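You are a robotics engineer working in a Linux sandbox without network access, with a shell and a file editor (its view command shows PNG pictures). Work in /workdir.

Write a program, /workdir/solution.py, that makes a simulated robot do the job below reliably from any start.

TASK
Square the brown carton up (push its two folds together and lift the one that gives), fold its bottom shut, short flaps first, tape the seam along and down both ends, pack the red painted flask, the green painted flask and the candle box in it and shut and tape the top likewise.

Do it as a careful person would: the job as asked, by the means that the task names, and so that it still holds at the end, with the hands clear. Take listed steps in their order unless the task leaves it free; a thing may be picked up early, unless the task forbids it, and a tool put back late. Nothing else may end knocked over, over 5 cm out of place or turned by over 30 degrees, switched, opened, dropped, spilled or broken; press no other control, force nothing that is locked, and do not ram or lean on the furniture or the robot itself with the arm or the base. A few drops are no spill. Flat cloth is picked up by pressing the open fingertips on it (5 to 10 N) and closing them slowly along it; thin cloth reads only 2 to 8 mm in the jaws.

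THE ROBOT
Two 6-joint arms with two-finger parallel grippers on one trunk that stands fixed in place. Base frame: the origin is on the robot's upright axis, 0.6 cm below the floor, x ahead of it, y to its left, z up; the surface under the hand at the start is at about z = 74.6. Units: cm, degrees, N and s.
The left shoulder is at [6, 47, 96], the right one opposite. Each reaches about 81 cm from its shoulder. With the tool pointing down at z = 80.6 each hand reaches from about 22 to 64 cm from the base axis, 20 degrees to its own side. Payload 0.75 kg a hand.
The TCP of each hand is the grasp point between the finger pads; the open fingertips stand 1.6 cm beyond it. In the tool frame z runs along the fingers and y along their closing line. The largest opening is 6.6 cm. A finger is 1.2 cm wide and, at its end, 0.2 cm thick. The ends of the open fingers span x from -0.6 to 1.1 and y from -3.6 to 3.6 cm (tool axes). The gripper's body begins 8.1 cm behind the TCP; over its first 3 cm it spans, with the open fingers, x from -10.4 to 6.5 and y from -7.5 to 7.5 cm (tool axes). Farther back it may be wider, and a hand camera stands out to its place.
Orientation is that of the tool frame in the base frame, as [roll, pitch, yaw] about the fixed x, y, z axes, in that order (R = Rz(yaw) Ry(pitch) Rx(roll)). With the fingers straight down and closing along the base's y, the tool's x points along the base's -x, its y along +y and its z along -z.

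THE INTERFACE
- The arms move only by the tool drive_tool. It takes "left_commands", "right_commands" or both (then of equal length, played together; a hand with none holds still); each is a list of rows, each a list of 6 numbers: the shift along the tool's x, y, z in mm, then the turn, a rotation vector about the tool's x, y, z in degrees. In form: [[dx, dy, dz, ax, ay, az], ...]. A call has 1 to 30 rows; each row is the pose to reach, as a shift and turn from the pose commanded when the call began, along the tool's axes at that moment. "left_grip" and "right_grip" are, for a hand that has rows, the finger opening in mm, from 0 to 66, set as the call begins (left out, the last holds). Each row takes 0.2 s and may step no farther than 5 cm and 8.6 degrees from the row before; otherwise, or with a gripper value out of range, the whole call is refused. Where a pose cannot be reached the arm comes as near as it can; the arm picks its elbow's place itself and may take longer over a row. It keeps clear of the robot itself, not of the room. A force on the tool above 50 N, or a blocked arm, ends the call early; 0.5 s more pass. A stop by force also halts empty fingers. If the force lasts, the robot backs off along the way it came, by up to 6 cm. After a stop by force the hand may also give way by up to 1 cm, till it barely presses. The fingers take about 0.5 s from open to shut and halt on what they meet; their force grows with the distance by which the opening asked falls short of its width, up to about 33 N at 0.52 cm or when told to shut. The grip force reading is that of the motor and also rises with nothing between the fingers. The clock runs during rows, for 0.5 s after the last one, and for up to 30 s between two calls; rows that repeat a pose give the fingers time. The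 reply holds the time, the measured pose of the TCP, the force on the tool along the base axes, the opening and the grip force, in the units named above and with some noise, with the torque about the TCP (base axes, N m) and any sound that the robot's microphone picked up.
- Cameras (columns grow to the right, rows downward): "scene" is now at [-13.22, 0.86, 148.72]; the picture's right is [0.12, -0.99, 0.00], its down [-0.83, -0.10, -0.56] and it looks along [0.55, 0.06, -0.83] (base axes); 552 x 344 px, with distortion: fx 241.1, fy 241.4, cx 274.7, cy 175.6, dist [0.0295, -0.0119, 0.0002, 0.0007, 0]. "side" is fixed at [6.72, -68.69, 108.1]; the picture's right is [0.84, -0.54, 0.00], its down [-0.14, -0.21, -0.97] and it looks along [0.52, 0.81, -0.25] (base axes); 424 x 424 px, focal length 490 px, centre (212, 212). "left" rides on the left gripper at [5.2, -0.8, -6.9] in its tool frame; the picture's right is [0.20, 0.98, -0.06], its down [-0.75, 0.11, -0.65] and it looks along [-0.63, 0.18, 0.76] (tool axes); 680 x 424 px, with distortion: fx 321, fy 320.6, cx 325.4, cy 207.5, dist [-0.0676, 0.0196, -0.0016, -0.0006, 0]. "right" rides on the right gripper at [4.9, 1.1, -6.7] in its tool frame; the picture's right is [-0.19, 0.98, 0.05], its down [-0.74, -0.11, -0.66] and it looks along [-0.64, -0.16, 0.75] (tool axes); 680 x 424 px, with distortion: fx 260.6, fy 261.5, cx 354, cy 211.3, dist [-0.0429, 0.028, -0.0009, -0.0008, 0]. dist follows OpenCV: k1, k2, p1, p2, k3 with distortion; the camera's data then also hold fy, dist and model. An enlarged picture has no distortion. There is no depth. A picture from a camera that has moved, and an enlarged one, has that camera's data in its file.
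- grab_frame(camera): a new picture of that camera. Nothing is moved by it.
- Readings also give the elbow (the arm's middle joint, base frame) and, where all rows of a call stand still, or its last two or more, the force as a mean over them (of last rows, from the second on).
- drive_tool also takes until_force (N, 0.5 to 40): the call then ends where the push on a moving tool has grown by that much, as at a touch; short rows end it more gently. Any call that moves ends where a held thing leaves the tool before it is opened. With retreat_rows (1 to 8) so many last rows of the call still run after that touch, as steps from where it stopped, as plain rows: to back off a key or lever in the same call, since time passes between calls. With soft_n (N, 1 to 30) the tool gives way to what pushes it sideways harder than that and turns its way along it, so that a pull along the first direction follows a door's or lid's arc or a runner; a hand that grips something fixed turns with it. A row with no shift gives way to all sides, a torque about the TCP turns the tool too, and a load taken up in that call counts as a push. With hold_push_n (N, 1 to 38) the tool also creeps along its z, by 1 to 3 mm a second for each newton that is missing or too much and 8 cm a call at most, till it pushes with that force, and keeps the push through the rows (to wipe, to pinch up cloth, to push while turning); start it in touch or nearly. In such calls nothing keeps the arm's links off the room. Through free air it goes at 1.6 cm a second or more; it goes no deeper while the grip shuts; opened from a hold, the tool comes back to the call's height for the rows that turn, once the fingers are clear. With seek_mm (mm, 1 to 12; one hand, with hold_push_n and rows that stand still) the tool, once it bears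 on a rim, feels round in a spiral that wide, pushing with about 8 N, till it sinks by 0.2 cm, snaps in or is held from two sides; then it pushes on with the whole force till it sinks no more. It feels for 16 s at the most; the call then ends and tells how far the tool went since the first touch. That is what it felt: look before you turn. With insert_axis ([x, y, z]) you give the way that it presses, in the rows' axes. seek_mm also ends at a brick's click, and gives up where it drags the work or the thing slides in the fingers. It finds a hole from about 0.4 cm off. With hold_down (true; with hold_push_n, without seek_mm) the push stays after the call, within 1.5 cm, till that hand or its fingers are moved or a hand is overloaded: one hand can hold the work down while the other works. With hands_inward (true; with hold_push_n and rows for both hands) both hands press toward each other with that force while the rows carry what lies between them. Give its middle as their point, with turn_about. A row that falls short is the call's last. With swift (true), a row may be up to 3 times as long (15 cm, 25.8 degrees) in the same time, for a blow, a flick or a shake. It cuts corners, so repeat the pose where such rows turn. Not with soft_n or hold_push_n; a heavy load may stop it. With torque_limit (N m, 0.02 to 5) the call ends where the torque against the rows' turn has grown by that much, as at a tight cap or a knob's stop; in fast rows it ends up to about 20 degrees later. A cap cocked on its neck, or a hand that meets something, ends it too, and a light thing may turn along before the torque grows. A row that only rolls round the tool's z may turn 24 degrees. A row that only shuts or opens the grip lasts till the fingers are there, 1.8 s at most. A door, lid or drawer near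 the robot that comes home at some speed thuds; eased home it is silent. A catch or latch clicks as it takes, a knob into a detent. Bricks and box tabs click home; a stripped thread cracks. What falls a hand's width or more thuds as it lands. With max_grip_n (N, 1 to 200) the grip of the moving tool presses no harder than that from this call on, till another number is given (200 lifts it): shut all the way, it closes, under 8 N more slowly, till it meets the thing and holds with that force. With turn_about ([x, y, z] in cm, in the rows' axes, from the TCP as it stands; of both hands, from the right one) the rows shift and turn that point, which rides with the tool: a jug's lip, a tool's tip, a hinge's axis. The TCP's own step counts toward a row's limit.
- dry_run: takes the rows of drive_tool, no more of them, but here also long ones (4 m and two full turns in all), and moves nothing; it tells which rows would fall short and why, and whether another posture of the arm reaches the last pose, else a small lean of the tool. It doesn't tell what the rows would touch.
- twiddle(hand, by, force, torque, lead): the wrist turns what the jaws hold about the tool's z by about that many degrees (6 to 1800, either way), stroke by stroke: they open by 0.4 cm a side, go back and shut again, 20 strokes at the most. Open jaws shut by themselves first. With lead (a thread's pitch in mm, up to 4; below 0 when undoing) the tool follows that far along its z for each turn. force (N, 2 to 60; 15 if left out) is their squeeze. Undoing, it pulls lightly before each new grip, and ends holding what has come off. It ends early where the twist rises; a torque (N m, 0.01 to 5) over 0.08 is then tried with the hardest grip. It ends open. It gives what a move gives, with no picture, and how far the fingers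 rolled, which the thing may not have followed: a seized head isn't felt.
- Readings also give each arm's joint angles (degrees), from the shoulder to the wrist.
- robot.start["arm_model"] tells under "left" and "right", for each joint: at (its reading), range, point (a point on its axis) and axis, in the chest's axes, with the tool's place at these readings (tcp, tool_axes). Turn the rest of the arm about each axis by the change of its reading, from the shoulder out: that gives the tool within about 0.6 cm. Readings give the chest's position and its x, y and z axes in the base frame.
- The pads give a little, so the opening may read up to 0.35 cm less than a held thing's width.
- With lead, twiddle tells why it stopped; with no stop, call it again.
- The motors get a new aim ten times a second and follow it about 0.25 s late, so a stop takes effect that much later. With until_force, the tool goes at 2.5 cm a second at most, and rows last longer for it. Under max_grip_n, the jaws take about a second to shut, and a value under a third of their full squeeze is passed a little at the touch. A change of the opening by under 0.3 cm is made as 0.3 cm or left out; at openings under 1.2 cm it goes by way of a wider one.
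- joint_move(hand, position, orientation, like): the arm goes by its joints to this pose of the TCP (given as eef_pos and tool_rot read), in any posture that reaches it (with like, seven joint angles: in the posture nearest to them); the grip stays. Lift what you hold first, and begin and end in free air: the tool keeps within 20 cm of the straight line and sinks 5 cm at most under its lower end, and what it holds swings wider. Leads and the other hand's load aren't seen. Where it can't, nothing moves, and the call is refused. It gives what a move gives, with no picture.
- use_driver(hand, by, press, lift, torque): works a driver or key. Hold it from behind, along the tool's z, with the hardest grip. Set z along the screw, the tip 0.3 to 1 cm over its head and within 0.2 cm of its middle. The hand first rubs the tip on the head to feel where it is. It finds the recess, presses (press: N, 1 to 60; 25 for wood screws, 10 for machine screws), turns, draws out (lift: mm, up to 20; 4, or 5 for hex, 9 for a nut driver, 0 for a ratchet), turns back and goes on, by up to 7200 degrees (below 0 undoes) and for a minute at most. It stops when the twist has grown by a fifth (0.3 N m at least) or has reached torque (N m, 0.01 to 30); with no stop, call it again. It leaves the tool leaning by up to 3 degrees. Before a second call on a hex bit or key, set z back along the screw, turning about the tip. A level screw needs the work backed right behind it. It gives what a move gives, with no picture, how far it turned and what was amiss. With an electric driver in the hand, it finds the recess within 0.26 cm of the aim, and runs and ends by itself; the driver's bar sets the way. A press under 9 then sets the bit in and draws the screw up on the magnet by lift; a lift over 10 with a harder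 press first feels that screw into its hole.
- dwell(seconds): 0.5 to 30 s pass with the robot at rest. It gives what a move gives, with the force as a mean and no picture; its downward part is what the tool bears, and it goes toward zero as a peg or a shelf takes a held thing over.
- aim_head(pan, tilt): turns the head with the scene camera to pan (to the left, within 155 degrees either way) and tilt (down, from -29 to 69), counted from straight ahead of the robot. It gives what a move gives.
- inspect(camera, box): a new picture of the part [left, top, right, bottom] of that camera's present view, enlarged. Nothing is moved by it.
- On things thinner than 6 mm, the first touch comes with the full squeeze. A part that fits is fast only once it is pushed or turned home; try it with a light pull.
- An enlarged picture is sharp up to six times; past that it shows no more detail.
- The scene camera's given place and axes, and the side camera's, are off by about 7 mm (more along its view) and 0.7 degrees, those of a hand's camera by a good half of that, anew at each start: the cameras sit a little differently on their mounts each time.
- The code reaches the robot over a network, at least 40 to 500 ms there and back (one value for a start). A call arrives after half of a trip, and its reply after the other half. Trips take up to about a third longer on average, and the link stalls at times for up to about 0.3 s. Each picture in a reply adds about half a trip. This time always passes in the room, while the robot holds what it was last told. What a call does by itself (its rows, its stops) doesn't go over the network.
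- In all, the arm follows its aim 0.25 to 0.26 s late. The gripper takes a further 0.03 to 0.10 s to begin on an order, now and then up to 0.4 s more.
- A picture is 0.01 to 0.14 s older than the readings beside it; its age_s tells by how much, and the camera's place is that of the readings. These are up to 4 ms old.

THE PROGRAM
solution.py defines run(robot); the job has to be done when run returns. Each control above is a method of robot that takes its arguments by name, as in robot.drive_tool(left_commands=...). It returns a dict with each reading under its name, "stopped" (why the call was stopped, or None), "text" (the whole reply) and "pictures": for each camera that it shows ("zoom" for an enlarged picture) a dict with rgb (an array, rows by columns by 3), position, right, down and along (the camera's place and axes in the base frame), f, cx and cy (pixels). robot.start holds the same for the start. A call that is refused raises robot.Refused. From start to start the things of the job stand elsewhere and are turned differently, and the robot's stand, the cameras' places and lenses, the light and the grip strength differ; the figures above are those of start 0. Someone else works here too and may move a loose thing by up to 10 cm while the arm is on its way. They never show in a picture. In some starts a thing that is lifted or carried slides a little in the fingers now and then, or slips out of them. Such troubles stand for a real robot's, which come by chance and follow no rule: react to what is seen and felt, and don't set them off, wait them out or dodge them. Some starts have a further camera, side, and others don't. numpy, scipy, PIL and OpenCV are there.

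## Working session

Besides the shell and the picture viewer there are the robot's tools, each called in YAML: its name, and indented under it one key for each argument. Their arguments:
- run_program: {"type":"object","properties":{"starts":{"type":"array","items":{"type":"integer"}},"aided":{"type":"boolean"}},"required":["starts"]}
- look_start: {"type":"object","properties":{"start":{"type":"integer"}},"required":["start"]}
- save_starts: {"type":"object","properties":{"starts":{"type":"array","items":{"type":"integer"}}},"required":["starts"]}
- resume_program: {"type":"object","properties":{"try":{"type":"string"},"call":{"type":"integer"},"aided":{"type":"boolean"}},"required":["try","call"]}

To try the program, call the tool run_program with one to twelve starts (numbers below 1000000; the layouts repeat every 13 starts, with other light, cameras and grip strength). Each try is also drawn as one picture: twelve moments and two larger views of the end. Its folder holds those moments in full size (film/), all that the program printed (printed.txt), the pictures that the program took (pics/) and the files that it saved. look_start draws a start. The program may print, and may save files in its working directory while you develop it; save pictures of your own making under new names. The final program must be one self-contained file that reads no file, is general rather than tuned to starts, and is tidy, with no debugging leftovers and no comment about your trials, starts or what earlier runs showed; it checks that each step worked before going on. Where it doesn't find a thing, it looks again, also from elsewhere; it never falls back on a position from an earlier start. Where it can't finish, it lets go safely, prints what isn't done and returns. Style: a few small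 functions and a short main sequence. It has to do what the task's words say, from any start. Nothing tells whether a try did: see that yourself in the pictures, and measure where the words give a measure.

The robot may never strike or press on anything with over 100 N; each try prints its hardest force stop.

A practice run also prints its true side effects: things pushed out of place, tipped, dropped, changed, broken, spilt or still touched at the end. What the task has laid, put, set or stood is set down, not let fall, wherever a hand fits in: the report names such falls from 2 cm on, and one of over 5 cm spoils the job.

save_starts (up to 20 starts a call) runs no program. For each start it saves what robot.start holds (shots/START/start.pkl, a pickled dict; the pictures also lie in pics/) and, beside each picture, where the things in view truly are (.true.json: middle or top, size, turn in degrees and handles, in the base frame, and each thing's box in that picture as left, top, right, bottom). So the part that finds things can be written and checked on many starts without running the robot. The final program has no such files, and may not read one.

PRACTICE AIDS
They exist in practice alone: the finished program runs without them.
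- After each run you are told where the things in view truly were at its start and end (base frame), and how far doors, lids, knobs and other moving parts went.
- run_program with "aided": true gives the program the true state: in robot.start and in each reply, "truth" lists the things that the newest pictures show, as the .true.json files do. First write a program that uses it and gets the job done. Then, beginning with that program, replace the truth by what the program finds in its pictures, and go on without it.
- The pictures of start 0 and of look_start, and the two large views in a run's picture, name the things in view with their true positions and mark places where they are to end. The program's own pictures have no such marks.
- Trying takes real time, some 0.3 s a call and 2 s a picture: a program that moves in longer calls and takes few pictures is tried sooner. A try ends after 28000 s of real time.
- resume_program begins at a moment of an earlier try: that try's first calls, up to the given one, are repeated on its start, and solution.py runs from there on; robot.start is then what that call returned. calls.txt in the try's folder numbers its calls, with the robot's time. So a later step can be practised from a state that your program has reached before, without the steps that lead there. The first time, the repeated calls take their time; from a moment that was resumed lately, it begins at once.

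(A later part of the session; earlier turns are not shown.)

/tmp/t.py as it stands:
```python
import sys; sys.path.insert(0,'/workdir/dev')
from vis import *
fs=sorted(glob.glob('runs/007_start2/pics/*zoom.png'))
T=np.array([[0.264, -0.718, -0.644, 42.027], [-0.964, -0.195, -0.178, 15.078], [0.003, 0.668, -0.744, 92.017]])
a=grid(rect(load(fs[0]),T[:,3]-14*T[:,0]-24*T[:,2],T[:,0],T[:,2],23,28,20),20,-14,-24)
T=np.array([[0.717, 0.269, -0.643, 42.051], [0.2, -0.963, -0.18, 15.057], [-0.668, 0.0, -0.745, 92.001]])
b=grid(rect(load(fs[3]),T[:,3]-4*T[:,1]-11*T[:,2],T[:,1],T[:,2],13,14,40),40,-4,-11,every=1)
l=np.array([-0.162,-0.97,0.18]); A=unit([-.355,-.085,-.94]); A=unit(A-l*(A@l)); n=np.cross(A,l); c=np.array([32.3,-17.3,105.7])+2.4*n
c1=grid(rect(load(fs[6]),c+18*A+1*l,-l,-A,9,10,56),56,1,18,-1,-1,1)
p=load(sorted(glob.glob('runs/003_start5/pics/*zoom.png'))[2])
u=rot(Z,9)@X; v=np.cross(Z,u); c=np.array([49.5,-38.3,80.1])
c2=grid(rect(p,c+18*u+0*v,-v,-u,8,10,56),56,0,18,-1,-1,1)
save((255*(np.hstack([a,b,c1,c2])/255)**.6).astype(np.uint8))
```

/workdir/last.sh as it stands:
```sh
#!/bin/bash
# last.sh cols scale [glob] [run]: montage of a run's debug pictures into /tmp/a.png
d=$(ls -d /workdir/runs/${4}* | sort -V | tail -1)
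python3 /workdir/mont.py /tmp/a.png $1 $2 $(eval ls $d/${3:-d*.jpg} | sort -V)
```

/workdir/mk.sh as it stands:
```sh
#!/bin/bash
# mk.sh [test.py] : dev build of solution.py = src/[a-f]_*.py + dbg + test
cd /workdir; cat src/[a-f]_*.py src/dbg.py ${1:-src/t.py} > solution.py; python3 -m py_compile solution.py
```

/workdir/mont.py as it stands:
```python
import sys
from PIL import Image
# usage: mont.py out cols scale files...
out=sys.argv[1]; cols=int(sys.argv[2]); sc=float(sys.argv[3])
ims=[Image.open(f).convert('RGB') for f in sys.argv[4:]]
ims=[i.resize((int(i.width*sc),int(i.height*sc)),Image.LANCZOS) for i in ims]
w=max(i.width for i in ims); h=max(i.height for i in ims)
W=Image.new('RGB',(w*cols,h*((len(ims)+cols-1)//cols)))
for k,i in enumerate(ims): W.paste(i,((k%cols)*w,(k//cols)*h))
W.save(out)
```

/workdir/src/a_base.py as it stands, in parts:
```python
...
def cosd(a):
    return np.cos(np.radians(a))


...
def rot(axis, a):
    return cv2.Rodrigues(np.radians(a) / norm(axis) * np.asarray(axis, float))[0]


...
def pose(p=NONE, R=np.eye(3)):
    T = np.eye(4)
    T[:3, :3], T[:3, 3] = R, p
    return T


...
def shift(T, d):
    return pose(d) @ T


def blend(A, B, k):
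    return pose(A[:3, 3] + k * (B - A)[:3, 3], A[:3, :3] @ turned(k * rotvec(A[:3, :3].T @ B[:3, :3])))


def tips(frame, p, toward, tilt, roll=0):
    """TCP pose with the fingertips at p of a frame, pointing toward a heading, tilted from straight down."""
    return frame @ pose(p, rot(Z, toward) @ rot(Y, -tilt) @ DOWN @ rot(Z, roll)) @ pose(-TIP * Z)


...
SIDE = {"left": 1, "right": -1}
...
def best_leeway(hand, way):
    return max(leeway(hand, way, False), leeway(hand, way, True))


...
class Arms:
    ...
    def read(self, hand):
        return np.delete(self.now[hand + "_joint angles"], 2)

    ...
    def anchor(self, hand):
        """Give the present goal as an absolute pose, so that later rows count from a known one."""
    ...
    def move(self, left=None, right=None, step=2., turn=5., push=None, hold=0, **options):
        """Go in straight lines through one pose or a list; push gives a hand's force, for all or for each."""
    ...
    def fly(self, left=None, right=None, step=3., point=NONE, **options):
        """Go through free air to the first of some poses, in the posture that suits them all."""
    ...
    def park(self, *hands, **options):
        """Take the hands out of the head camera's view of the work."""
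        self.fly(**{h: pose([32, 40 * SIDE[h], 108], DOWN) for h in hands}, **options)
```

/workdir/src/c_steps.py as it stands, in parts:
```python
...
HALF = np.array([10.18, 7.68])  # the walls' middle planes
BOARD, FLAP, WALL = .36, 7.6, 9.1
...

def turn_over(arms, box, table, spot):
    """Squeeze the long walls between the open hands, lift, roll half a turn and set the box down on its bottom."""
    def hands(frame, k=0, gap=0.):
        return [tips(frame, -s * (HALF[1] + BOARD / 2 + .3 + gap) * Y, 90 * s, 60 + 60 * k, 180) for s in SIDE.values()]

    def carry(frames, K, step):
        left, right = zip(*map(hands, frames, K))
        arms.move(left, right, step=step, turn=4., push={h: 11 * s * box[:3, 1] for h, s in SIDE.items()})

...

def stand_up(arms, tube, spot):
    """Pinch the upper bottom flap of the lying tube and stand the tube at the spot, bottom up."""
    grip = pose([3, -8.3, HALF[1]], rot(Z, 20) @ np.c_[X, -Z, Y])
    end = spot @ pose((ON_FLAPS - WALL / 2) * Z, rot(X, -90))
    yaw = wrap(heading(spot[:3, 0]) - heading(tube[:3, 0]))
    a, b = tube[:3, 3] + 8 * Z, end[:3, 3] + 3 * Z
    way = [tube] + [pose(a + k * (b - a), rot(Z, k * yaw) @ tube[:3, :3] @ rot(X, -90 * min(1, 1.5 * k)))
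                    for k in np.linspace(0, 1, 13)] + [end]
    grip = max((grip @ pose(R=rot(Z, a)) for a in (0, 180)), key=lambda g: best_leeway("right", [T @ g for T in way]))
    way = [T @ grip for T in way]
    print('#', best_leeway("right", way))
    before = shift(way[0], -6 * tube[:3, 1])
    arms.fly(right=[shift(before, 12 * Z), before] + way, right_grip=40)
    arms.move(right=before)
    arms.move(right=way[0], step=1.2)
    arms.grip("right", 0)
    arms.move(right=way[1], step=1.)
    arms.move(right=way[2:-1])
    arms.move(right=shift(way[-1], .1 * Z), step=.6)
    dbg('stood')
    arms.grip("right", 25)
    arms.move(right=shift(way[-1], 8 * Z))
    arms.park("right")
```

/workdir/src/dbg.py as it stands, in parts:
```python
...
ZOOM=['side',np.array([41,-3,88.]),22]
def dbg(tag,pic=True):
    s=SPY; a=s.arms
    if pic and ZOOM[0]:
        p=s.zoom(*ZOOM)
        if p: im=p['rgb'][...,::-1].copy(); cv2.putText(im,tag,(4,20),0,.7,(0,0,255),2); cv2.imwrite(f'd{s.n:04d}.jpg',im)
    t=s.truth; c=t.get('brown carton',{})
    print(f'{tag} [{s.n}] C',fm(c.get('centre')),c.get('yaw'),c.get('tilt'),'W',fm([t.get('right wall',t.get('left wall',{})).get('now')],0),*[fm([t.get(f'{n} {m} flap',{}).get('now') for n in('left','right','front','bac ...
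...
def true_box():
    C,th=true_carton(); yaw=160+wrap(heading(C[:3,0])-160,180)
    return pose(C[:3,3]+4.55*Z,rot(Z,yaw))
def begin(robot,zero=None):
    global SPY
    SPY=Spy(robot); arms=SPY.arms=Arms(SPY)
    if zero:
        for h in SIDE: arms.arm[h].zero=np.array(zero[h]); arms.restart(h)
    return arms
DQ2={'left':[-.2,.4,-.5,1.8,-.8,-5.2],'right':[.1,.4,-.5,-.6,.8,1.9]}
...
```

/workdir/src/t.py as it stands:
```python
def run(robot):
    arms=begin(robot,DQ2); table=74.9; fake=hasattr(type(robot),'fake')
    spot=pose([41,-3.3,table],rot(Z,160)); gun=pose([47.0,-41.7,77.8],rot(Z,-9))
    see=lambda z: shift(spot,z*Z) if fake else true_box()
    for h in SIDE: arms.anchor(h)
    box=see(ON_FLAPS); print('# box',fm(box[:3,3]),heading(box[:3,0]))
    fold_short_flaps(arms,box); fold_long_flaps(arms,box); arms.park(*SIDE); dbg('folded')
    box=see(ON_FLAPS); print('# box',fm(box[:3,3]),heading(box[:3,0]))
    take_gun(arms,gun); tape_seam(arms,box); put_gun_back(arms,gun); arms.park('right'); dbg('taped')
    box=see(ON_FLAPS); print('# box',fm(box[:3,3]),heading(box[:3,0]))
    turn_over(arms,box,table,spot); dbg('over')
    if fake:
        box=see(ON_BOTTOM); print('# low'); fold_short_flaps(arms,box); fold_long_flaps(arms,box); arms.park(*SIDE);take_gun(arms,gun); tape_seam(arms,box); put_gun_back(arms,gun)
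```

View /tmp/a.png

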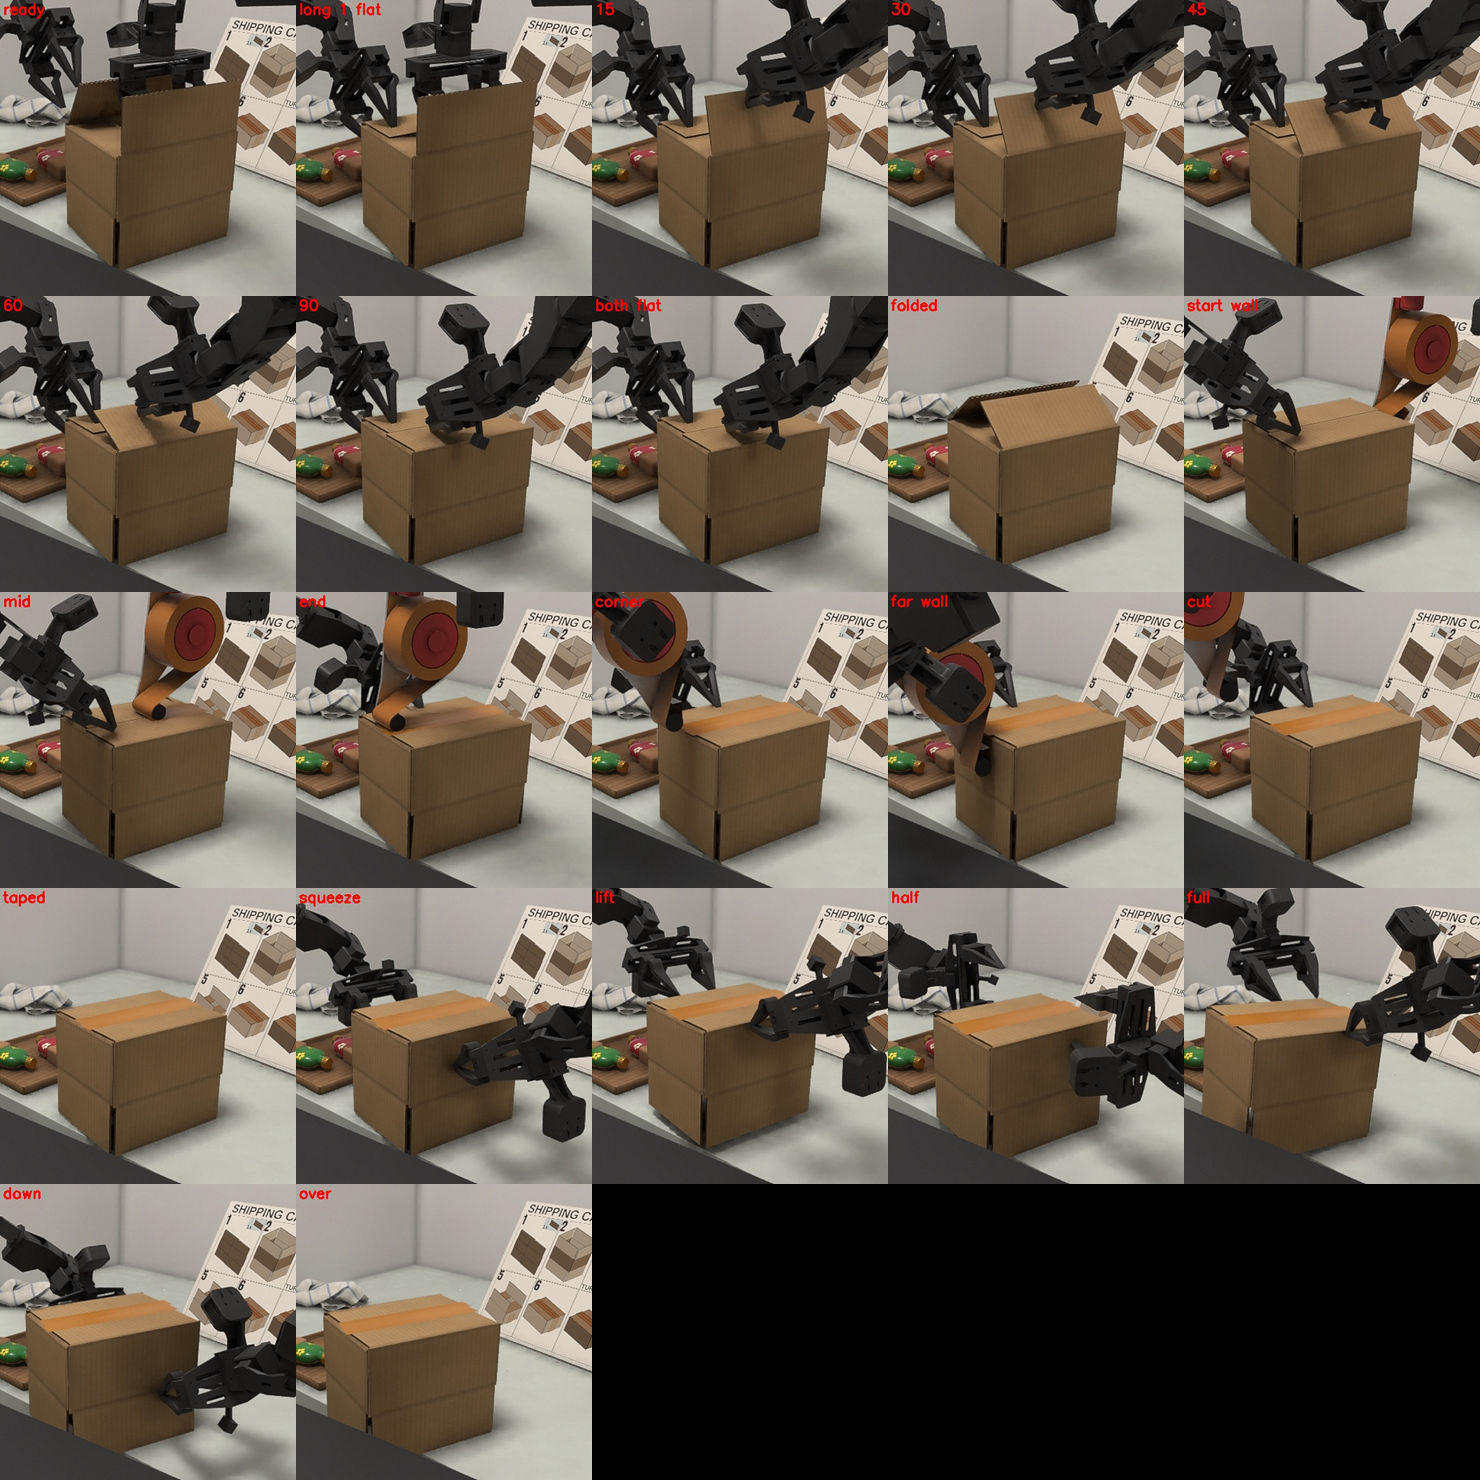

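```bash
cd /workdir
sed -n '120,126p;166,174p' runs/044_start2/calls.txt; for r in 032 033 034 035 036 037; do echo == $r; grep -i -E "heard|rip |snap" runs/${r}_start2/printed.txt | cut -c1-150 | head -14; done
cat > src/t2.py <<'EOF'
def run(robot):
    arms=begin(robot,DQ2); table=74.9; fake=hasattr(type(robot),'fake')
    for h in SIDE: arms.anchor(h)
    box=pose([40.4,-1.9,91.6],rot(Z,162)) if fake else true_box(); R=box[:3,:3]
    def flat(tilt):
        return lambda up,gap=0: [tips(box, -s * (HALF[1] + BOARD / 2 + .6*cosd(tilt) + gap) * Y+(up-4.5)*Z, 90 * s, tilt, 0) for s in SIDE.values()], Y
    def corner(tilt):
        d=np.array([1,1,0])/2**.5
        return lambda up,gap=0: [tips(box, -s * (np.r_[HALF+.18,0]*[-1,1,1] + (gap-3.3+.6*cosd(tilt))*d*[-1,1,1])+(up-4.5)*Z, 90 * s+45, tilt, 0) for s in SIDE.values()], np.array([-.8,.6,0])
    for name,(f,d) in dict(f90=flat(90),f75=flat(75),c90=corner(85),c65=corner(65)).items():
        if name[0]=='c': continue
        push={h:14*s*R@d for h,s in SIDE.items()}
        arms.fly(*zip(f(12,6),f(0)),left_grip=66,right_grip=66); arms.move(*f(0,2)); arms.move(*f(0),step=.7); arms.move(*f(0),push=push,step=.6)
        dbg(name); arms.move(*f(2),push=push,step=.8); dbg(name+' up')
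        for i in range(2): SPY.dwell(seconds=.5+i); dbg('wait',0)
        arms.move(*f(0),push=push,step=.8); arms.move(*f(0,2),step=.8); arms.move(*f(12,6))
EOF
./mk.sh src/t2.py; python3 fake.py
```

```text
120 212.4 s drive_tool
121 216.9 s drive_tool
122 217.1 s inspect
123 217.3 s grab_frame
124 219.6 s drive_tool
125 221.3 s drive_tool
126 222.7 s drive_tool
166 338.4 s drive_tool
167 340.5 s drive_tool
168 342.8 s drive_tool
169 342.9 s inspect
170 343.2 s grab_frame
171 350.2 s drive_tool
172 355.5 s drive_tool
173 357.8 s drive_tool
174 359.0 s drive_tool
== 032
  TXT heard: rip
  TXT heard: rip
  TXT heard: rip, rip
  TXT heard: rip, rip
== 033
  TXT heard: rip
  TXT heard: rip
  TXT heard: snap
== 034
== 035
== 036
  TXT heard: rip
  TXT heard: snap, rip
  TXT heard: snap
== 037
  TXT heard: rip
```

resume_program:
  try: "044_start2"
  call: 170
  aided: true

```text
start 2: the program ran to its end; ended at 385 s after 29 calls; force stops 0; side effects: none; picture: runs/045_start2/film.png
truly, at the start (base frame, cm): brown carton middle [45.2, -2.1, 75.1], turned -90.0 degrees; red painted flask middle [49.3, 22.9, 77.1], turned 73.0 degrees; brown carton inside top [41.2, -2.1, 82.8], turned -90.0 degrees; green painted flask middle [41.1, 27.8, 77.1], turned -84.0 degrees; candle box middle [57.5, 23.0, 77.0], turned -122.0 degrees; order tray middle [49.0, 24.3, 75.8], turned -99.0 degrees; brown carton back bottom flap middle [36.7, -17.1, 76.0], turned to 0.0 degrees (shut 90.0, open 0.0); brown carton front bottom flap middle [36.8, -2.1, 75.1], turned to 0.0 degrees (shut 90.0, open 0.0); brown carton left bottom flap middle [37.2, 0.4, 75.8], turned to 0.0 degrees (shut 90.0, open 0.0); brown carton right bottom flap middle [37.1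, -19.6, 75.4], turned to -0.0 degrees (shut 90.0, open 0.0); brown carton back wall middle [45.1, -17.1, 76.0], turned to 178.0 degrees (shut 90.0, open 0.0); brown carton left wall middle [45.2, 0.4, 75.8], turned to 2.0 degrees (shut 90.0, open 0.0); brown carton back top flap middle [53.5, -17.2, 76.0], turned to 0.0 degrees (shut 90.0, open 0.0); brown carton left top flap middle [53.2, 0.3, 75.8], turned to 0.0 degrees (shut 90.0, open 0.0); brown carton front top flap middle [53.6, -2.2, 75.1], turned to 0.0 degrees (shut 90.0, open 0.0); checked cloth middle [71.2, 49.9, 77.0], its own corners [[78.0, 49.3, 78.0], [76.5, 41.9, 75.1], [77.1, 43.8, 77.8], [67.5, 60.9, 75.0]], 22% lying open
truly, at the end (base frame, cm): brown carton middle [41.1, 5.5, 87.1], turned 161.0 degrees; red painted flask middle [49.3, 22.9, 77.1], turned 73.0 degrees; brown carton inside top [38.6, -1.8, 91.0], turned 161.0 degrees; green painted flask middle [41.1, 27.8, 77.1], turned -84.0 degrees; candle box middle [57.5, 23.0, 77.0], turned -122.0 degrees; brown carton back bottom flap middle [36.8, -5.3, 91.6], turned to 90.2 degrees (shut 90.0, open 0.0); brown carton back wall middle [35.6, -8.9, 87.1], turned to 92.2 degrees (shut 90.0, open 0.0); brown carton front bottom flap middle [39.8, 1.9, 91.6], turned to 90.2 degrees (shut 90.0, open 0.0); brown carton left bottom flap middle [44.4, -3.6, 91.3], turned to 89.9 degrees (shut 90.0, open 0.0); brown carton right bottom flap middle [32.3, 0.2, 91.3], turned to 89.9 degrees (shut 90.0, open 0.0); brown carton left wall middle [48.0, -5.0, 87.1], turned to 87.8 degrees (shut 90.0, open 0.0); brown carton back top flap middle [35.6, -8.9, 78.7], turned to 0.2 degrees (shut 90.0, open 0.0); brown carton right wall middle [28.7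, 1.6, 87.1], turned to 87.8 degrees (shut 90.0, open 0.0); order tray middle [49.0, 24.3, 75.8], turned -99.0 degrees; brown carton right top flap middle [28.7, 1.6, 79.1], turned to -0.0 degrees (shut 90.0, open 0.0); red tape gun middle [47.5, -41.7, 77.8], turned -8.0 degrees
truly, parts that move: brown carton back bottom flap turns from 90 (shut) to 0 (open) degrees: 0 at the start, -1 to 90.3 on the way, 90.2 at the end; brown carton front bottom flap turns from 90 (shut) to 0 (open) degrees: 0 at the start, 0 to 90.4 on the way, 90.2 at the end; brown carton left bottom flap turns from 90 (shut) to 0 (open) degrees: 0 at the start, 0 to 94.5 on the way, 89.9 at the end; brown carton right bottom flap turns from 90 (shut) to 0 (open) degrees: -0 at the start, -0 to 93.8 on the way, 89.9 at the end; brown carton back wall turns from 90 (shut) to 0 (open) degrees: 178 at the start, 91.9 to 178 on the way, 92.2 at the end; brown carton left wall turns from 90 (shut) to 0 (open) degrees: 2 at the start, 2 to 88.1 on the way, 87.8 at the end; brown carton back top flap turns from 90 (shut) to 0 (open) degrees: 0 at the start, -1 to 0.6 on the way, 0.2 at the end; brown carton left top flap turns from 90 (shut) to 0 (open) degrees: 0 at the start, 0 to 0 on the way, 0 at the end
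  jm left
  jm right
f90 [10] C 43.2,5.4,87.1 160.0 90 W 88 90,90,90,90 -,-0,1,0 e0.0,-0.1,-0.2 e0.2,0.0,-0.3 
f90 up [12] C 43.1,5.4,89.0 161.0 89 W 88 90,90,90,90 -,-0,1,0 e0.0,-0.1,-0.3 e0.2,-0.0,-0.2 
wait [13] C 43.1,5.4,89.0 161.0 89 W 88 90,90,90,90 -,-0,1,0 e0.0,-0.1,-0.3 e0.2,-0.0,-0.2 
wait [14] C 43.1,5.4,89.0 161.0 89 W 88 90,90,90,90 -,-0,1,0 e0.0,-0.1,-0.3 e0.2,-0.0,-0.2 
f75 [22] C 42.4,5.6,87.1 160.0 90 W 88 90,90,90,90 -,-0,1,0 e-0.0,-0.3,-0.1 e0.2,0.1,-0.1 
f75 up [24] C 42.1,5.7,88.8 161.0 88 W 88 90,90,90,90 -,-0,1,0 e-0.2,-0.1,-0.4 e0.0,0.2,0.1 
wait [25] C 42.1,5.7,88.8 161.0 88 W 88 90,90,90,90 -,-0,1,0 e-0.2,-0.1,-0.4 e0.0,0.2,0.1 
wait [26] C 42.1,5.7,88.8 161.0 88 W 88 90,90,90,90 -,-0,1,0 e-0.2,-0.1,-0.4 e0.0,0.2,0.1
```

```bash
cd /workdir && for r in 033 036 037; do echo == $r; sed -n '/^def run/,$p' runs/${r}_start2/solution.py | cut -c1-220; cut -c1-130 runs/${r}_start2/printed.txt | head -24; done
```

```text
== 033
def run(robot):
    b=Bot(robot,DQ2); table=74.9
    C,th=where(b); c=C[:3,3]; u=C[:3,0]; n=C[:3,2]; b.state('free')
    def look(tag,pic=1):
        if pic: b.zoom('side',c+8*Z-1*u,9)
        b.grab('scene'); b.state(tag); print('   roller',fm(inv(C)@b.meas('right')@inv(GRIP)@np.r_[ROLLER,1]),fm(b.r['right_ft_force'],0))
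    b.load['right']=5; b.at['right']=(inv(GRIP)@np.r_[ROLLER,1])[:3]
    d=-u; e=c+10.36*u
    b.jm('right',at(c+7.5*Z,0,d)); look('lift')
    b.move(right=at(c+6.1*Z,0,d),step=.7,push={'right':-5*Z})
    b.move(right=at(c+6.1*Z-3*u,0,d),step=.7,push={'right':-5*Z})
    b.move(right=at(c+8*Z-6*u,0,d),step=.7); look('out')
    for a in(-15,-30,-45,-60):
        b.move(right=at(c+8*Z-6*u,a,d),step=.7); look(f'lean{a}')
    b.move(right=at(c+10*Z-9*u,-60,d),step=.7); look('pull')
    b.move(right=at(c+14*Z-9*u,-30,d),step=.7); look('away')
free C 33.5,-5.7,87.1 -89.0 90 W 88,92,88 bot 90,90,90,90 top -,0,2,-
lift C 33.5,-5.7,87.1 -89.0 90 W 88,92,88 bot 90,90,90,90 top -,0,2,-
   roller 0.1,-7.0,-0.2,1.0 -3,-4,-8
  TXT heard: rip
  TXT heard: rip
out C 33.5,-5.7,87.1 -89.0 90 W 88,92,88 bot 90,90,90,90 top -,0,1,-
   roller -5.9,-8.5,0.0,1.0 -3,-10,-8
lean-15 C 33.5,-5.7,87.1 -89.0 90 W 88,92,88 bot 90,90,90,90 top -,0,1,-
   roller -6.0,-8.1,0.1,1.0 5,11,-3
lean-30 C 33.5,-5.7,87.1 -89.0 90 W 88,92,88 bot 90,90,90,90 top -,0,1,-
   roller -6.1,-8.1,0.1,1.0 4,10,-4
lean-45 C 33.5,-5.7,87.1 -89.0 90 W 88,92,88 bot 90,90,90,90 top -,0,1,-
   roller -6.0,-8.3,-0.1,1.0 4,8,-5
lean-60 C 33.7,-5.7,87.1 -89.0 90 W 88,92,88 bot 90,90,90,90 top -,0,0,-
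   roller -6.2,-10.8,1.0,1.0 0,-0,8
pull C 33.7,-5.7,87.1 -89.0 90 W 88,92,88 bot 90,90,90,90 top -,0,0,-
   roller -9.0,-10.3,0.3,1.0 -4,-6,-4
  TXT heard: snap
away C 33.7,-5.7,87.1 -89.0 90 W 88,92,88 bot 90,90,90,90 top -,0,0,-
   roller -9.0,-14.3,0.1,1.0 -2,-7,-7
== 036
def run(robot):
    b=Bot(robot,DQ2); table=74.9
    C,th=where(b); c=C[:3,3]; u=C[:3,0]; n=C[:3,2]; b.state('free')
    def look(tag,pic=1):
        if pic: b.zoom('side',c+4*Z+5*u,9)
        print(tag,'roller',fm(inv(C)@b.meas('right')@inv(GRIP)@np.r_[ROLLER,1]),fm(b.r['right_ft_force'],0))
    b.load['right']=5; b.at['right']=(inv(GRIP)@np.r_[ROLLER,1])[:3]
    d=-u; e=c+10.36*u
    b.jm('right',at(e+3.2*u+7*Z,-35,d)); b.move(right=[at(e+3.2*u+9*Z,-25,d),at(c+9*Z+8*u,0,d)],step=1)
    for off in(3.2,2.5,1.8,1.1):
        p=c+8*u+off*n
        b.move(right=at(p+7.5*Z,0,d)); r=b.move(right=[at(p+6.1*Z,0,d),at(p+6.1*Z-2*u,0,d)],step=.5,push={'right':-5*Z}); look(f'off{off}',0)
        b.move(right=at(p+8*Z-2*u,0,d))
        if 'heard' in r['text']: break
    look('off')
    for z in np.arange(6.8,5,-.15):
        p=c+2*u
        r=b.move(right=[at(p+z*Z,0,d),at(p+z*Z-1.5*u,0,d),at(p+z*Z,0,d)],step=.5); look(f'z{z:.2f}',0)
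        if 'heard' in r['text']: break
    b.move(right=at(p+8*Z-2*u,0,d)); look('z')
    b.move(left=shift(b.cmd['left'],8*Z-4*u)); b.jm('left',tip(np.array([40,30,100]),DOWN))
    b.move(right=at(c+17*Z+6*u,0,d)); look('let go'); b.grab('scene'); b.state()
    b.move(right=at(e+3.2*u+8*Z,-15,d))
    b.move(right=at(e+2.2*u+2.5*Z,-15,d),step=1)
    b.move(right=at(e+.7*u+2.5*Z,-15,d),step=.3); look('wall',0)
    b.move(right=at(e+.3*u+3.2*Z,-15,d),step=.3); look('wall',0)
    b.move(right=[at(e+3*u+3.2*Z,-15,d),at(e+3*u+7*Z,-15,d)]); look('wall'); b.grab('scene'); b.state()
free C 33.4,-5.7,87.1 -90.0 90 W 88,92,88 bot 90,90,90,90 top -,0,2,-
off3.2 roller 6.5,-6.2,3.6,1.0 -4,-6,1
off2.5 roller 6.5,-6.3,2.9,1.0 -3,-7,1
  TXT heard: rip
off1.8 roller 6.5,-6.2,2.1,1.0 -3,-6,0
off roller 5.9,-7.8,1.9,1.0 1,1,-8
z6.80 roller 1.8,-7.1,-0.1,1.0 4,10,-2
z6.65 roller 1.9,-6.9,-0.0,1.0 4,10,-2
z6.50 roller 2.1,-6.5,0.1,1.0 5,10,-2
  TXT heard: snap, rip
z6.35 roller 2.0,-6.4,0.1,1.0 4,10,-3
z roller -0.1,-8.1,0.1,1.0 -2,-8,-8
  TXT heard: snap
let go roller 6.0,-17.4,0.1,1.0 1,1,-8
 C 33.6,-5.7,87.1 -90.0 90 W 88,92,88 bot 89,89,78,78 top -,0,1,-
wall roller 11.2,-2.6,0.2,1.0 -3,-6,-5
wall roller 11.0,-3.2,0.2,1.0 -4,-5,-5
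wall roller 13.4,-7.5,0.0,1.0 2,2,-9
 C 33.6,-4.8,87.1 -89.0 90 W 88,92,88 bot 89,89,78,78 top -,0,1,-
== 037
def run(robot):
    b=Bot(robot,DQ2); table=74.9
    C,th=where(b); c=C[:3,3]; u=C[:3,0]; n=C[:3,2]; b.state('free')
    def look(tag,pic=1):
        if pic: b.zoom('side',c+4*Z-7*u,12)
        b.grab('scene'); b.state(tag)
        print(tag,'roller',fm(inv(C)@b.meas('right')@inv(GRIP)@np.r_[ROLLER,1]),fm(b.r['right_ft_force'],0))
    b.load['right']=5; b.at['right']=(inv(GRIP)@np.r_[ROLLER,1])[:3]
    d=-u
    b.move(right=at(c+14*Z+12*u,0,d))
    R=lean(u,60); p=c-10.4*u-2*Z
    b.jm('left',tip(p-4*u+3*Z,R)); b.move(left=[tip(p-2*u,R),tip(p+13*u,R),tip(p+8*u,R),tip(p-6*u+8*Z,R)],step=1)
    C,th=where(b); c=C[:3,3]; u=C[:3,0]; n=C[:3,2]; b.state('moved'); d=-u; e=c+10.36*d
    b.move(right=at(c+8*Z+2*d,10,d))
    b.move(right=[at(c+6.1*Z+2*d,10,d),at(c+6.1*Z+9.5*d,30,d)],step=.7,push={'right':-4*Z}); look('end')
    b.move(right=[at(e+6.4*Z+1.8*d,45,d),at(e+4.2*Z+1.8*d,45,d)],step=.7); look('over')
    b.move(right=[at(e+4*Z+.6*d,45,d)],step=.3); look('touch')
    b.move(right=[at(e+0*Z-1.5*d,45,d)],step=.5); look('down'); b.grab('left')
    b.move(right=[at(e+0*Z+2*d,45,d),at(e+7*Z+2*d,45,d)],step=.7); look('off'); b.grab('left')
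free C 33.7,-5.7,87.1 -89.0 90 W 88,92,88 bot 90,90,90,90 top 0,0,-,-
moved C 33.7,-18.3,87.1 -88.0 90 W 88,92,88 bot 90,90,90,90 top 0,-,0,-
  TXT heard: rip
end C 33.7,-18.3,87.1 -88.0 90 W 88,92,88 bot 90,90,90,90 top 0,-,0,2
end roller -10.4,-6.0,0.3,1.0 -4,-12,-8
Traceback (most recent call last):
  File "solution.py", line 212, in run
    b.move(right=[at(e+6.4*Z+1.8*d,45,d),at(e+4.2*Z+1.8*d,45,d)],step=.7); look('over')
    ~~~~~~^^^^^^^^^^^^^^^^^^^^^^^^^^^^^^^^^^^^^^^^^^^^^^^^^^^^^^^^^^^^^^^
  File "solution.py", line 102, in move
    if ((q<LO).any() or (q>HI).any() or abs(q-q0).max()>(30 if abs(q[4])>15 else 400)) and not warned: raise RuntimeError(f'LIMIT 
                                                                                                       ^^^^^^^^^^^^^^^^^^^^^^^^^^^
RuntimeError: LIMIT right 73,55,18,-70,95,-151 73,49,29,-69,92,-145
```

```bash
cd /workdir
python3 - <<'EOF'
s=open('src/c_steps.py').read()
a=s.index('def turn_over('); b=s.index('def stand_up(')
s=s[:a]+'''def turn_over(arms, box, spot):
    """Lift the box between the hands, roll it half a turn about the left fingertip and set it on its bottom."""
    def hands(frame, a=0, gap=0.):
        rolled, wall = frame @ pose(R=rot(Y, a)), (HALF[1] + BOARD + gap) * Y
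        return tips(frame, -wall, 90, 75), tips(rolled, wall + 1.5 * Z, -90, 75 + abs(a) / 6, 180)

    def carry(way, step):
        arms.move(*zip(*way), step=step, turn=4., push={h: 14 * s * box[:3, 1] for h, s in SIDE.items()})

    start, end = shift(box, -8.3 * Z), shift(spot, (8.3 + BOARD / 2) * Z)
    ways = [[hands(start)] + [hands(shift(blend(start, end, k), 7 * Z), a * k) for k in np.linspace(0, 1, 19)]
            + [hands(end, a)] for a in (180, -180)]
    a, way = max(zip((180, -180), ways), key=lambda w: best_leeway("right", [pair[1] for pair in w[1]]))
    print('#', [np.round(list(map(best_leeway, SIDE, zip(*way)))) for way in ways])
    arms.fly(*zip(hands(shift(start, 17 * Z), gap=6), *way), left_grip=0, right_grip=66)
    arms.move(*hands(start, gap=2))
    arms.move(*way[0], step=.7)
    carry(way[:1], .5)
    dbg('squeeze')
    carry(way[1:2], .8)
    dbg('lift')
    carry(way[2:11], 1.)
    dbg('half')
    carry(way[11:-1], 1.)
    dbg('full')
    carry(way[-1:], .6)
    dbg('down')
    arms.move(*hands(end, a, 2), step=.7)
    arms.move(*hands(shift(end, 17 * Z), a, 7))
    arms.park(*SIDE)


'''+s[b:]
open('src/c_steps.py','w').write(s)
EOF
sed -i 's/turn_over(arms,box,table,spot)/turn_over(arms,box,spot)/' src/t.py src/t_all.py
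cat > src/t2.py <<'EOF'
def run(robot):
    arms=begin(robot,DQ2); table=74.9; fake=hasattr(type(robot),'fake')
    spot=pose([41,-3.3,table],rot(Z,160))
    for h in SIDE: arms.anchor(h)
    box=pose([40.4,-1.9,91.6],rot(Z,162)) if fake else true_box(); R=box[:3,:3]
    turn_over(arms,box,spot); dbg('over'); ZOOM[0]='scene'; dbg('over'); true_box()
EOF
./mk.sh src/t2.py; python3 fake.py
```

```text
["turn_over(arms,box,spot); dbg('over'); ZOOM[0]='scene'; dbg('over'); true_box()", 'C,th=true_carton(); yaw=160+wrap(heading(C[:3,0])-160,180)', 'A=np.array(A); B=np.array(B); R=Rotation.align_vectors(B-B.mean(0),A-A.mean(0))[0].as_matrix()', ''] ValueError('Expected input `a` to have shape (3,) or (N, 3), got (0,)')
# [array([16.,  4.]), array([16.,  9.])]/workdir/solution.py:555: RuntimeWarning: Mean of empty slice.
  A=np.array(A); B=np.array(B); R=Rotation.align_vectors(B-B.mean(0),A-A.mean(0))[0].as_matrix()
numpy/_core/_methods.py:144: RuntimeWarning: invalid value encountered in scalar divide
  ret = ret.dtype.type(ret / rcount)
```

resume_program:
  try: "044_start2"
  call: 170
  aided: true

```text
start 2: the program ran to its end; ended at 393 s after 25 calls; force stops 0; side effects: none; picture: runs/046_start2/film.png
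truly, at the start (base frame, cm): brown carton middle [45.2, -2.1, 75.1], turned -90.0 degrees; red painted flask middle [49.3, 22.9, 77.1], turned 73.0 degrees; brown carton inside top [41.2, -2.1, 82.8], turned -90.0 degrees; green painted flask middle [41.1, 27.8, 77.1], turned -84.0 degrees; candle box middle [57.5, 23.0, 77.0], turned -122.0 degrees; order tray middle [49.0, 24.3, 75.8], turned -99.0 degrees; brown carton back bottom flap middle [36.7, -17.1, 76.0], turned to 0.0 degrees (shut 90.0, open 0.0); brown carton front bottom flap middle [36.8, -2.1, 75.1], turned to 0.0 degrees (shut 90.0, open 0.0); brown carton left bottom flap middle [37.2, 0.4, 75.8], turned to 0.0 degrees (shut 90.0, open 0.0); brown carton right bottom flap middle [37.1, -19.6, 75.4], turned to -0.0 degrees (shut 90.0, open 0.0); brown carton back wall middle [45.1, -17.1, 76.0], turned to 178.0 degrees (shut 90.0, open 0.0); brown carton left wall middle [45.2, 0.4, 75.8], turned to 2.0 degrees (shut 90.0, open 0.0); brown carton back top flap middle [53.5, -17.2, 76.0], turned to 0.0 degrees (shut 90.0, open 0.0); brown carton left top flap middle [53.2, 0.3, 75.8], turned to 0.0 degrees (shut 90.0, open 0.0); brown carton front top flap middle [53.6, -2.2, 75.1], turned to 0.0 degrees (shut 90.0, open 0.0); checked cloth middle [71.2, 49.9, 77.0], its own corners [[78.0, 49.3, 78.0], [76.5, 41.9, 75.1], [77.1, 43.8, 77.8], [67.5, 60.9, 75.0]], 22% lying open
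truly, at the end (base frame, cm): brown carton middle [41.6, 4.1, 79.7], turned -18.0 degrees; red painted flask middle [49.3, 22.9, 77.1], turned 73.0 degrees; green painted flask middle [41.1, 27.8, 77.1], turned -84.0 degrees; candle box middle [57.5, 23.0, 77.0], turned -122.0 degrees; red tape gun middle [47.5, -41.7, 77.8], turned -8.0 degrees; brown carton back top flap middle [37.5, -10.7, 88.1], turned to 0.3 degrees (shut 90.0, open 0.0); order tray middle [49.0, 24.3, 75.8], turned -99.0 degrees; brown carton back wall middle [37.5, -10.7, 79.7], turned to 92.2 degrees (shut 90.0, open 0.0); brown carton right top flap middle [49.3, -6.4, 87.7], turned to 0.0 degrees (shut 90.0, open 0.0); brown carton front top flap middle [41.6, 4.1, 88.1], turned to 0.7 degrees (shut 90.0, open 0.0); brown carton left top flap middle [29.8, -0.2, 87.7], turned to 0.0 degrees (shut 90.0, open 0.0)
truly, parts that move: brown carton back bottom flap turns from 90 (shut) to 0 (open) degrees: 0 at the start, 0 to 90.2 on the way, 90.2 at the end; brown carton front bottom flap turns from 90 (shut) to 0 (open) degrees: 0 at the start, 0 to 90.3 on the way, 90.2 at the end; brown carton left bottom flap turns from 90 (shut) to 0 (open) degrees: 0 at the start, 0 to 0 on the way, 0 at the end; brown carton right bottom flap turns from 90 (shut) to 0 (open) degrees: -0 at the start, -0 to 90 on the way, 89.9 at the end; brown carton back wall turns from 90 (shut) to 0 (open) degrees: 178 at the start, 92.2 to 178 on the way, 92.2 at the end; brown carton left wall turns from 90 (shut) to 0 (open) degrees: 2 at the start, 2 to 87.8 on the way, 87.8 at the end; brown carton back top flap turns from 90 (shut) to 0 (open) degrees: 0 at the start, 0 to 0.4 on the way, 0.3 at the end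; brown carton left top flap turns from 90 (shut) to 0 (open) degrees: 0 at the start, 0 to 0 on the way, 0 at the end
  jm left
  jm right
# [array([16.,  4.]), array([16.,  8.])]
squeeze [11] C 43.2,5.5,87.1 160.0 89 W 88 -,90,90,90 0,-0,1,0 e0.2,-0.1,-0.2 e0.2,0.1,-0.0 
lift [13] C 42.6,5.9,93.5 161.0 85 W 88 -,90,90,90 0,-0,1,0 e-0.5,-0.1,-0.7 e-0.2,0.4,0.6 
half [15] C 45.3,3.8,90.1 158.0 90 W 88 -,90,90,90 0,-0,1,0 e-0.9,-0.6,-0.3 e0.6,-0.4,-0.0 
full [17] C 42.8,4.4,87.7 -19.0 95 W 88 -,90,90,90 0,0,1,0 e-0.3,-0.4,0.2 e-0.2,0.3,-0.2 
down [19] C 43.0,4.4,80.8 -19.0 94 W 88 -,90,90,90 0,0,1,0 e-0.1,-0.3,0.2 e-0.1,0.2,-0.2 
over [23] C 41.6,4.1,79.7 -18.0 90 W 88 -,90,90,90 0,0,1,0 e-0.1,0.0,0.1 e-0.0,0.1,-0.1 
over [24] C 41.6,4.1,79.7 -18.0 90 W 88 -,90,90,90 0,0,1,0 e-0.1,0.0,0.1 e-0.0,0.1,-0.1
```

```bash
cd /workdir && ./last.sh 4 0.75
```

```text
(no output)
```

View /tmp/a.png

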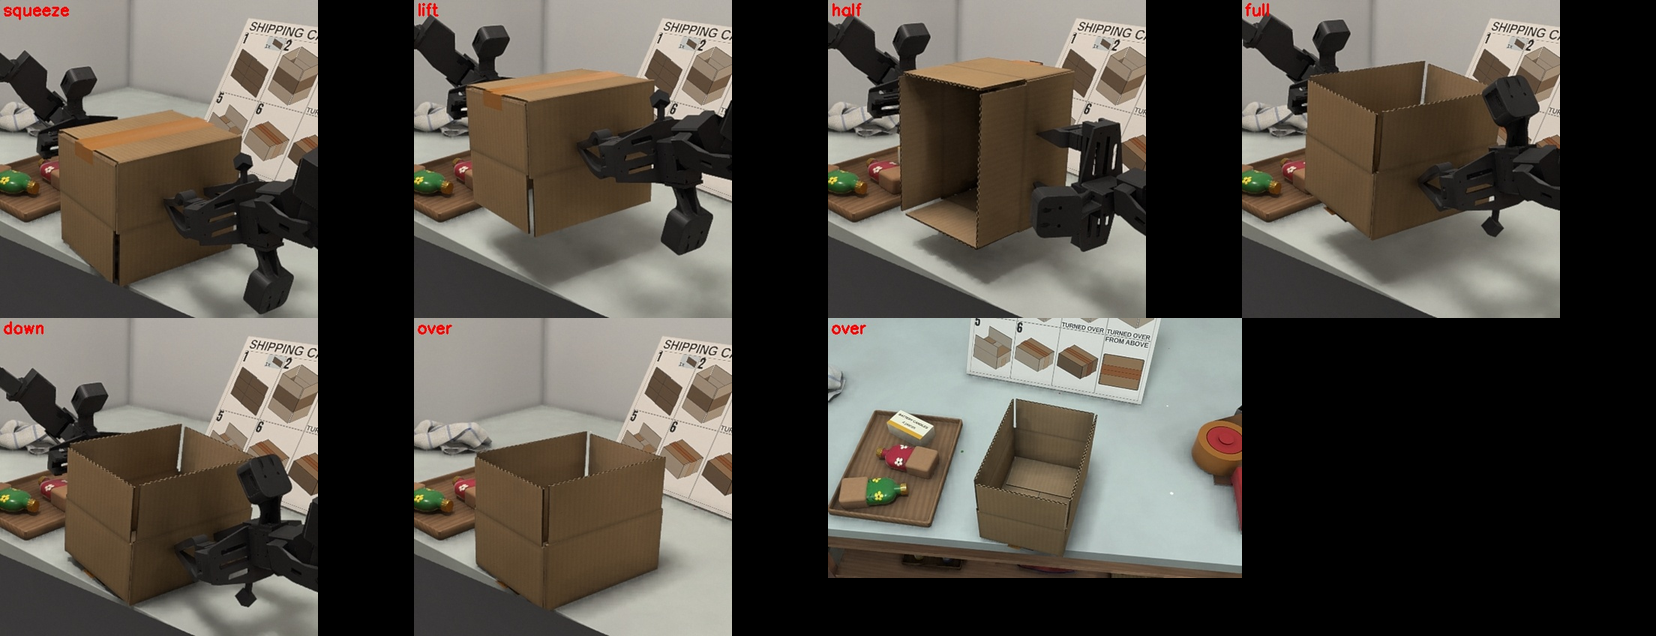

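```bash
cd /workdir
for r in 031 032; do echo == $r; sed -n '/^def run/,$p' runs/${r}_start2/solution.py | tail -n +6| cut -c1-220; grep -v " C " runs/${r}_start2/printed.txt | cut -c1-100 | head -20; done; ls runs/031_start2/pics runs/032_start2/pics runs/033_start2/pics | tr '\n' ' '; cat dev/gunlib.py
```

```text
== 031
        b.grab('scene'); b.state(tag); print('   roller',fm(inv(C)@b.meas('right')@inv(GRIP)@np.r_[ROLLER,1]),[k for k in b.truth if 'tape' in k])
    b.load['right']=5; b.at['right']=(inv(GRIP)@np.r_[ROLLER,1])[:3]
    d=-u; e=c+10.36*u
    b.jm('right',at(e+3.2*u+4*Z,-35,d))
    b.move(right=at(e+2.2*u+.3*Z,-35,d),step=1)
    b.move(right=at(e+1.2*u+.3*Z,-35,d),step=.5,push={'right':4*d}); look('wall')
    b.move(right=at(e+1.2*u+4.5*Z,-35,d),step=.5,push={'right':4*d}); look('up')
    A=np.arange(15,91,15); D=[u*cosd(a)+Z*sind(a) for a in A]
    b.move(right=[at(e-.2*u+4.9*Z+1.2*k,-35+a/4,d) for a,k in zip(A,D)],step=.5,push={'right':[-4*k for k in D]}); look('over')
    b.move(right=at(c+6.1*Z,0,d),step=.7,push={'right':-6*Z}); look('mid')
    b.zoom('scene',c+5*Z,13); b.grab('right'); b.grab('left')
wall r p 41.1,-31.0,101.0 e 0.2,-0.2,0.1 F -5,-9,-3 g 2.2
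   roller 11.8,-0.4,0.4,1.0 ['red tape gun']
  TXT heard: rip
up r p 40.8,-30.6,105.6 e -0.1,0.2,0.4 F 0,-3,-7 g 2.2
   roller 11.3,-5.0,-0.0,1.0 ['red tape gun']
  TXT heard: rip
over r p 40.9,-23.4,110.3 e 0.1,-0.3,-0.5 F -3,-5,-6 g 2.2
   roller 11.2,-5.3,-0.1,1.0 ['red tape gun']
  TXT heard: rip
mid r p 42.4,-11.1,110.9 e 1.7,-2.1,-1.0 F -2,-16,-6 g 2.59
   roller 4.9,-4.8,1.4,1.0 ['red tape gun']
== 032
        b.grab('scene'); b.state(tag); print('   roller',fm(inv(C)@b.meas('right')@inv(GRIP)@np.r_[ROLLER,1])); gun(b,'  ')
    b.load['right']=5; b.at['right']=(inv(GRIP)@np.r_[ROLLER,1])[:3]
    d=-u; e=c+10.36*u
    b.jm('right',at(e+3.2*u+4*Z,-35,d))
    b.move(right=at(e+2.2*u+.3*Z,-35,d),step=1)
    b.move(right=at(e+1.2*u+.3*Z,-35,d),step=.5,push={'right':3*d})
    b.move(right=at(e+1.2*u+4.3*Z,-35,d),step=.5,push={'right':3*d})
    b.move(right=at(e+1.2*u+7.2*Z,-35,d),step=.5); look('up')
    b.move(right=at(e-1*u+7.2*Z,-15,d),step=.5); look('over')
    b.move(right=at(e-1*u+6.1*Z,-15,d),step=.5,push={'right':-5*Z}); look('down')
    b.move(right=at(c+6.1*Z+5*u,0,d),step=.7,push={'right':-5*Z}); look('q')
    b.move(right=at(c+6.1*Z,0,d),step=.7,push={'right':-5*Z}); look('mid')
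    b.zoom('scene',c+5*Z,13)
    b.move(left=shift(b.cmd['left'],8*Z-4*u)); b.jm('left',tip(np.array([40,30,100]),DOWN)); look('let go')
    print(b.truth['red tape gun']); print(b.truth['brown carton']); print(list(b.truth))
  TXT heard: rip
  TXT heard: rip
up r p 40.8,-30.6,108.3 e -0.1,0.1,0.5 F 2,1,-7 g 2.2
   roller 11.4,-7.7,0.0,1.0
   gun tilt 90 slip c 0.5,-0.2,0.2 h 0.4,-0.1,0.1 e -0.1,0.1,0.5 F 2,1,-7 T -0.0,-0.0,0.2 g 2.2
over r p 40.9,-23.2,111.7 e 0.1,-0.0,0.1 F -4,-6,-7 g 2.2
   roller 9.5,-7.3,0.3,1.0
   gun tilt 90 slip c 0.4,-0.1,0.2 h 0.4,-0.1,-0.0 e 0.1,-0.0,0.1 F -4,-6,-7 T 0.0,-0.1,0.2 g 2.2
down r p 40.9,-23.1,110.7 e 0.1,0.0,0.2 F 0,0,6 g 2.2
   roller 9.4,-6.2,0.2,1.0
   gun tilt 90 slip c 0.4,-0.2,0.2 h 0.3,-0.0,-0.0 e 0.1,0.0,0.2 F 0,0,6 T 0.5,0.1,-0.1 g 2.2
  TXT heard: rip, rip
q r p 41.0,-14.3,112.1 e 0.3,-0.2,0.2 F -2,-4,-0 g 2.2
   roller 5.4,-6.2,0.3,1.0
   gun tilt 89 slip c 0.3,-0.2,0.1 h 0.3,-0.0,-0.0 e 0.3,-0.2,0.2 F -2,-4,-0 T 0.2,-0.1,0.0 g 2.2
  TXT heard: rip, rip
mid r p 40.9,-9.2,112.0 e 0.2,-0.2,0.1 F -3,-7,-0 g 2.2
   roller 0.5,-6.2,0.4,1.0
   gun tilt 89 slip c 0.3,-0.2,0.1 h 0.2,0.0,0.0 e 0.2,-0.2,0.1 F -3,-7,-0 T 0.2,-0.1,0.1 g 2.2
let go r p 40.9,-9.2,112.0 e 0.2,-0.1,0.1 F -2,-8,0 g 2.2
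runs/031_start2/pics: 164_scene.json 164_scene.png 165_scene.json 165_scene.png 169_side.json 169_side.png 170_zoom.json 170_zoom.png 171_scene.json 171_scene.png 173_zoom.json 173_zoom.png 174_scene.json 174_scene.png 176_zoom.json 176_zoom.png 177_scene.json 177_scene.png 179_zoom.json 179_zoom.png 180_scene.json 180_scene.png 181_zoom.json 181_zoom.png 182_right.json 182_right.png 183_left.json 183_left.png  runs/032_start2/pics: 165_scene.json 165_scene.png 166_scene.json 166_scene.png 172_side.json 172_side.png 173_zoom.json 173_zoom.png 174_scene.json 174_scene.png 176_zoom.json 176_zoom.png 177_scene.json 177_scene.png 179_zoom.json 179_zoom.png 180_scene.json 180_scene.png 182_zoom.json 182_zoom.png 183_scene.json 183_scene.png 185_zoom.json 185_zoom.png 186_scene.json 186_scene.png 187_zoom.json 187_zoom.png 190_zoom.json 190_zoom.png 191_scene.json 191_scene.png  runs/033_start2/pics: 194_scene.json 194_scene.png 195_scene.json 195_scene.png 197_side.json 197_side.png 198_zoom.json 198_zoom.png 199_scene.json 199_scene.png 203_zoom.json 203_zoom.png 204_scene.json 204_scene.png 206_zoom.json 206_zoom.png 207_scene.json 207_scene.png 209_zoom.json 209_zoom.png 210_scene.json 210_scene.png 212_zoom.json 212_zoom.png 213_scene.json 213_scene.png 215_zoom.json 215_zoom.png 216_scene.json 216_scene.png 218_zoom.json 218_zoom.png 219_scene.json 219_scene.png 221_zoom.json 221_zoom.png 222_scene.json 222_scene.png def gun(b,tag):
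    g=b.truth['red tape gun']; M=inv(b.meas('right')@inv(GRIP))
    c=(M@np.r_[g['centre'],1])[:3]; h=(M@np.r_[g['handles'][0],1])[:3]
    print(tag,'gun tilt',g['tilt'],'slip c',fm(c),'h',fm(h-[-9.3,-1.87,0]),'e',fm(b.meas('right')[:3,3]-b.cmd['right'][:3,3]),'F',fm(b.r['right_ft_force'],0),'T',fm(b.r['right_wrist_torque'],1),'g',b.r['right_grip_width'])
GRIP=pose([-4.6,-1.87,.4],rot(Y,-27)@DOWN)
ROLLER=np.array([14.15,-5.05,0])
def pick_gun(b,c,yaw):
    G=pose(c,rot(Z,yaw))@GRIP
    b.jm('right',shift(G,12*Z))
    b.move(right=shift(G,2*Z),right_grip=50); b.move(right=shift(G,.3*Z),step=.7)
    b.grip('right',0)
    b.move(right=shift(G,15*Z),step=1); b.grab('right'); gun(b,'lift')
def at(p,lean=0,d=-X):
    R=rot(np.cross(Z,d),lean)@np.c_[-Z,-d,np.cross(Z,d)]
    return pose(np.array(p,float)-R@ROLLER,R)@GRIP
```

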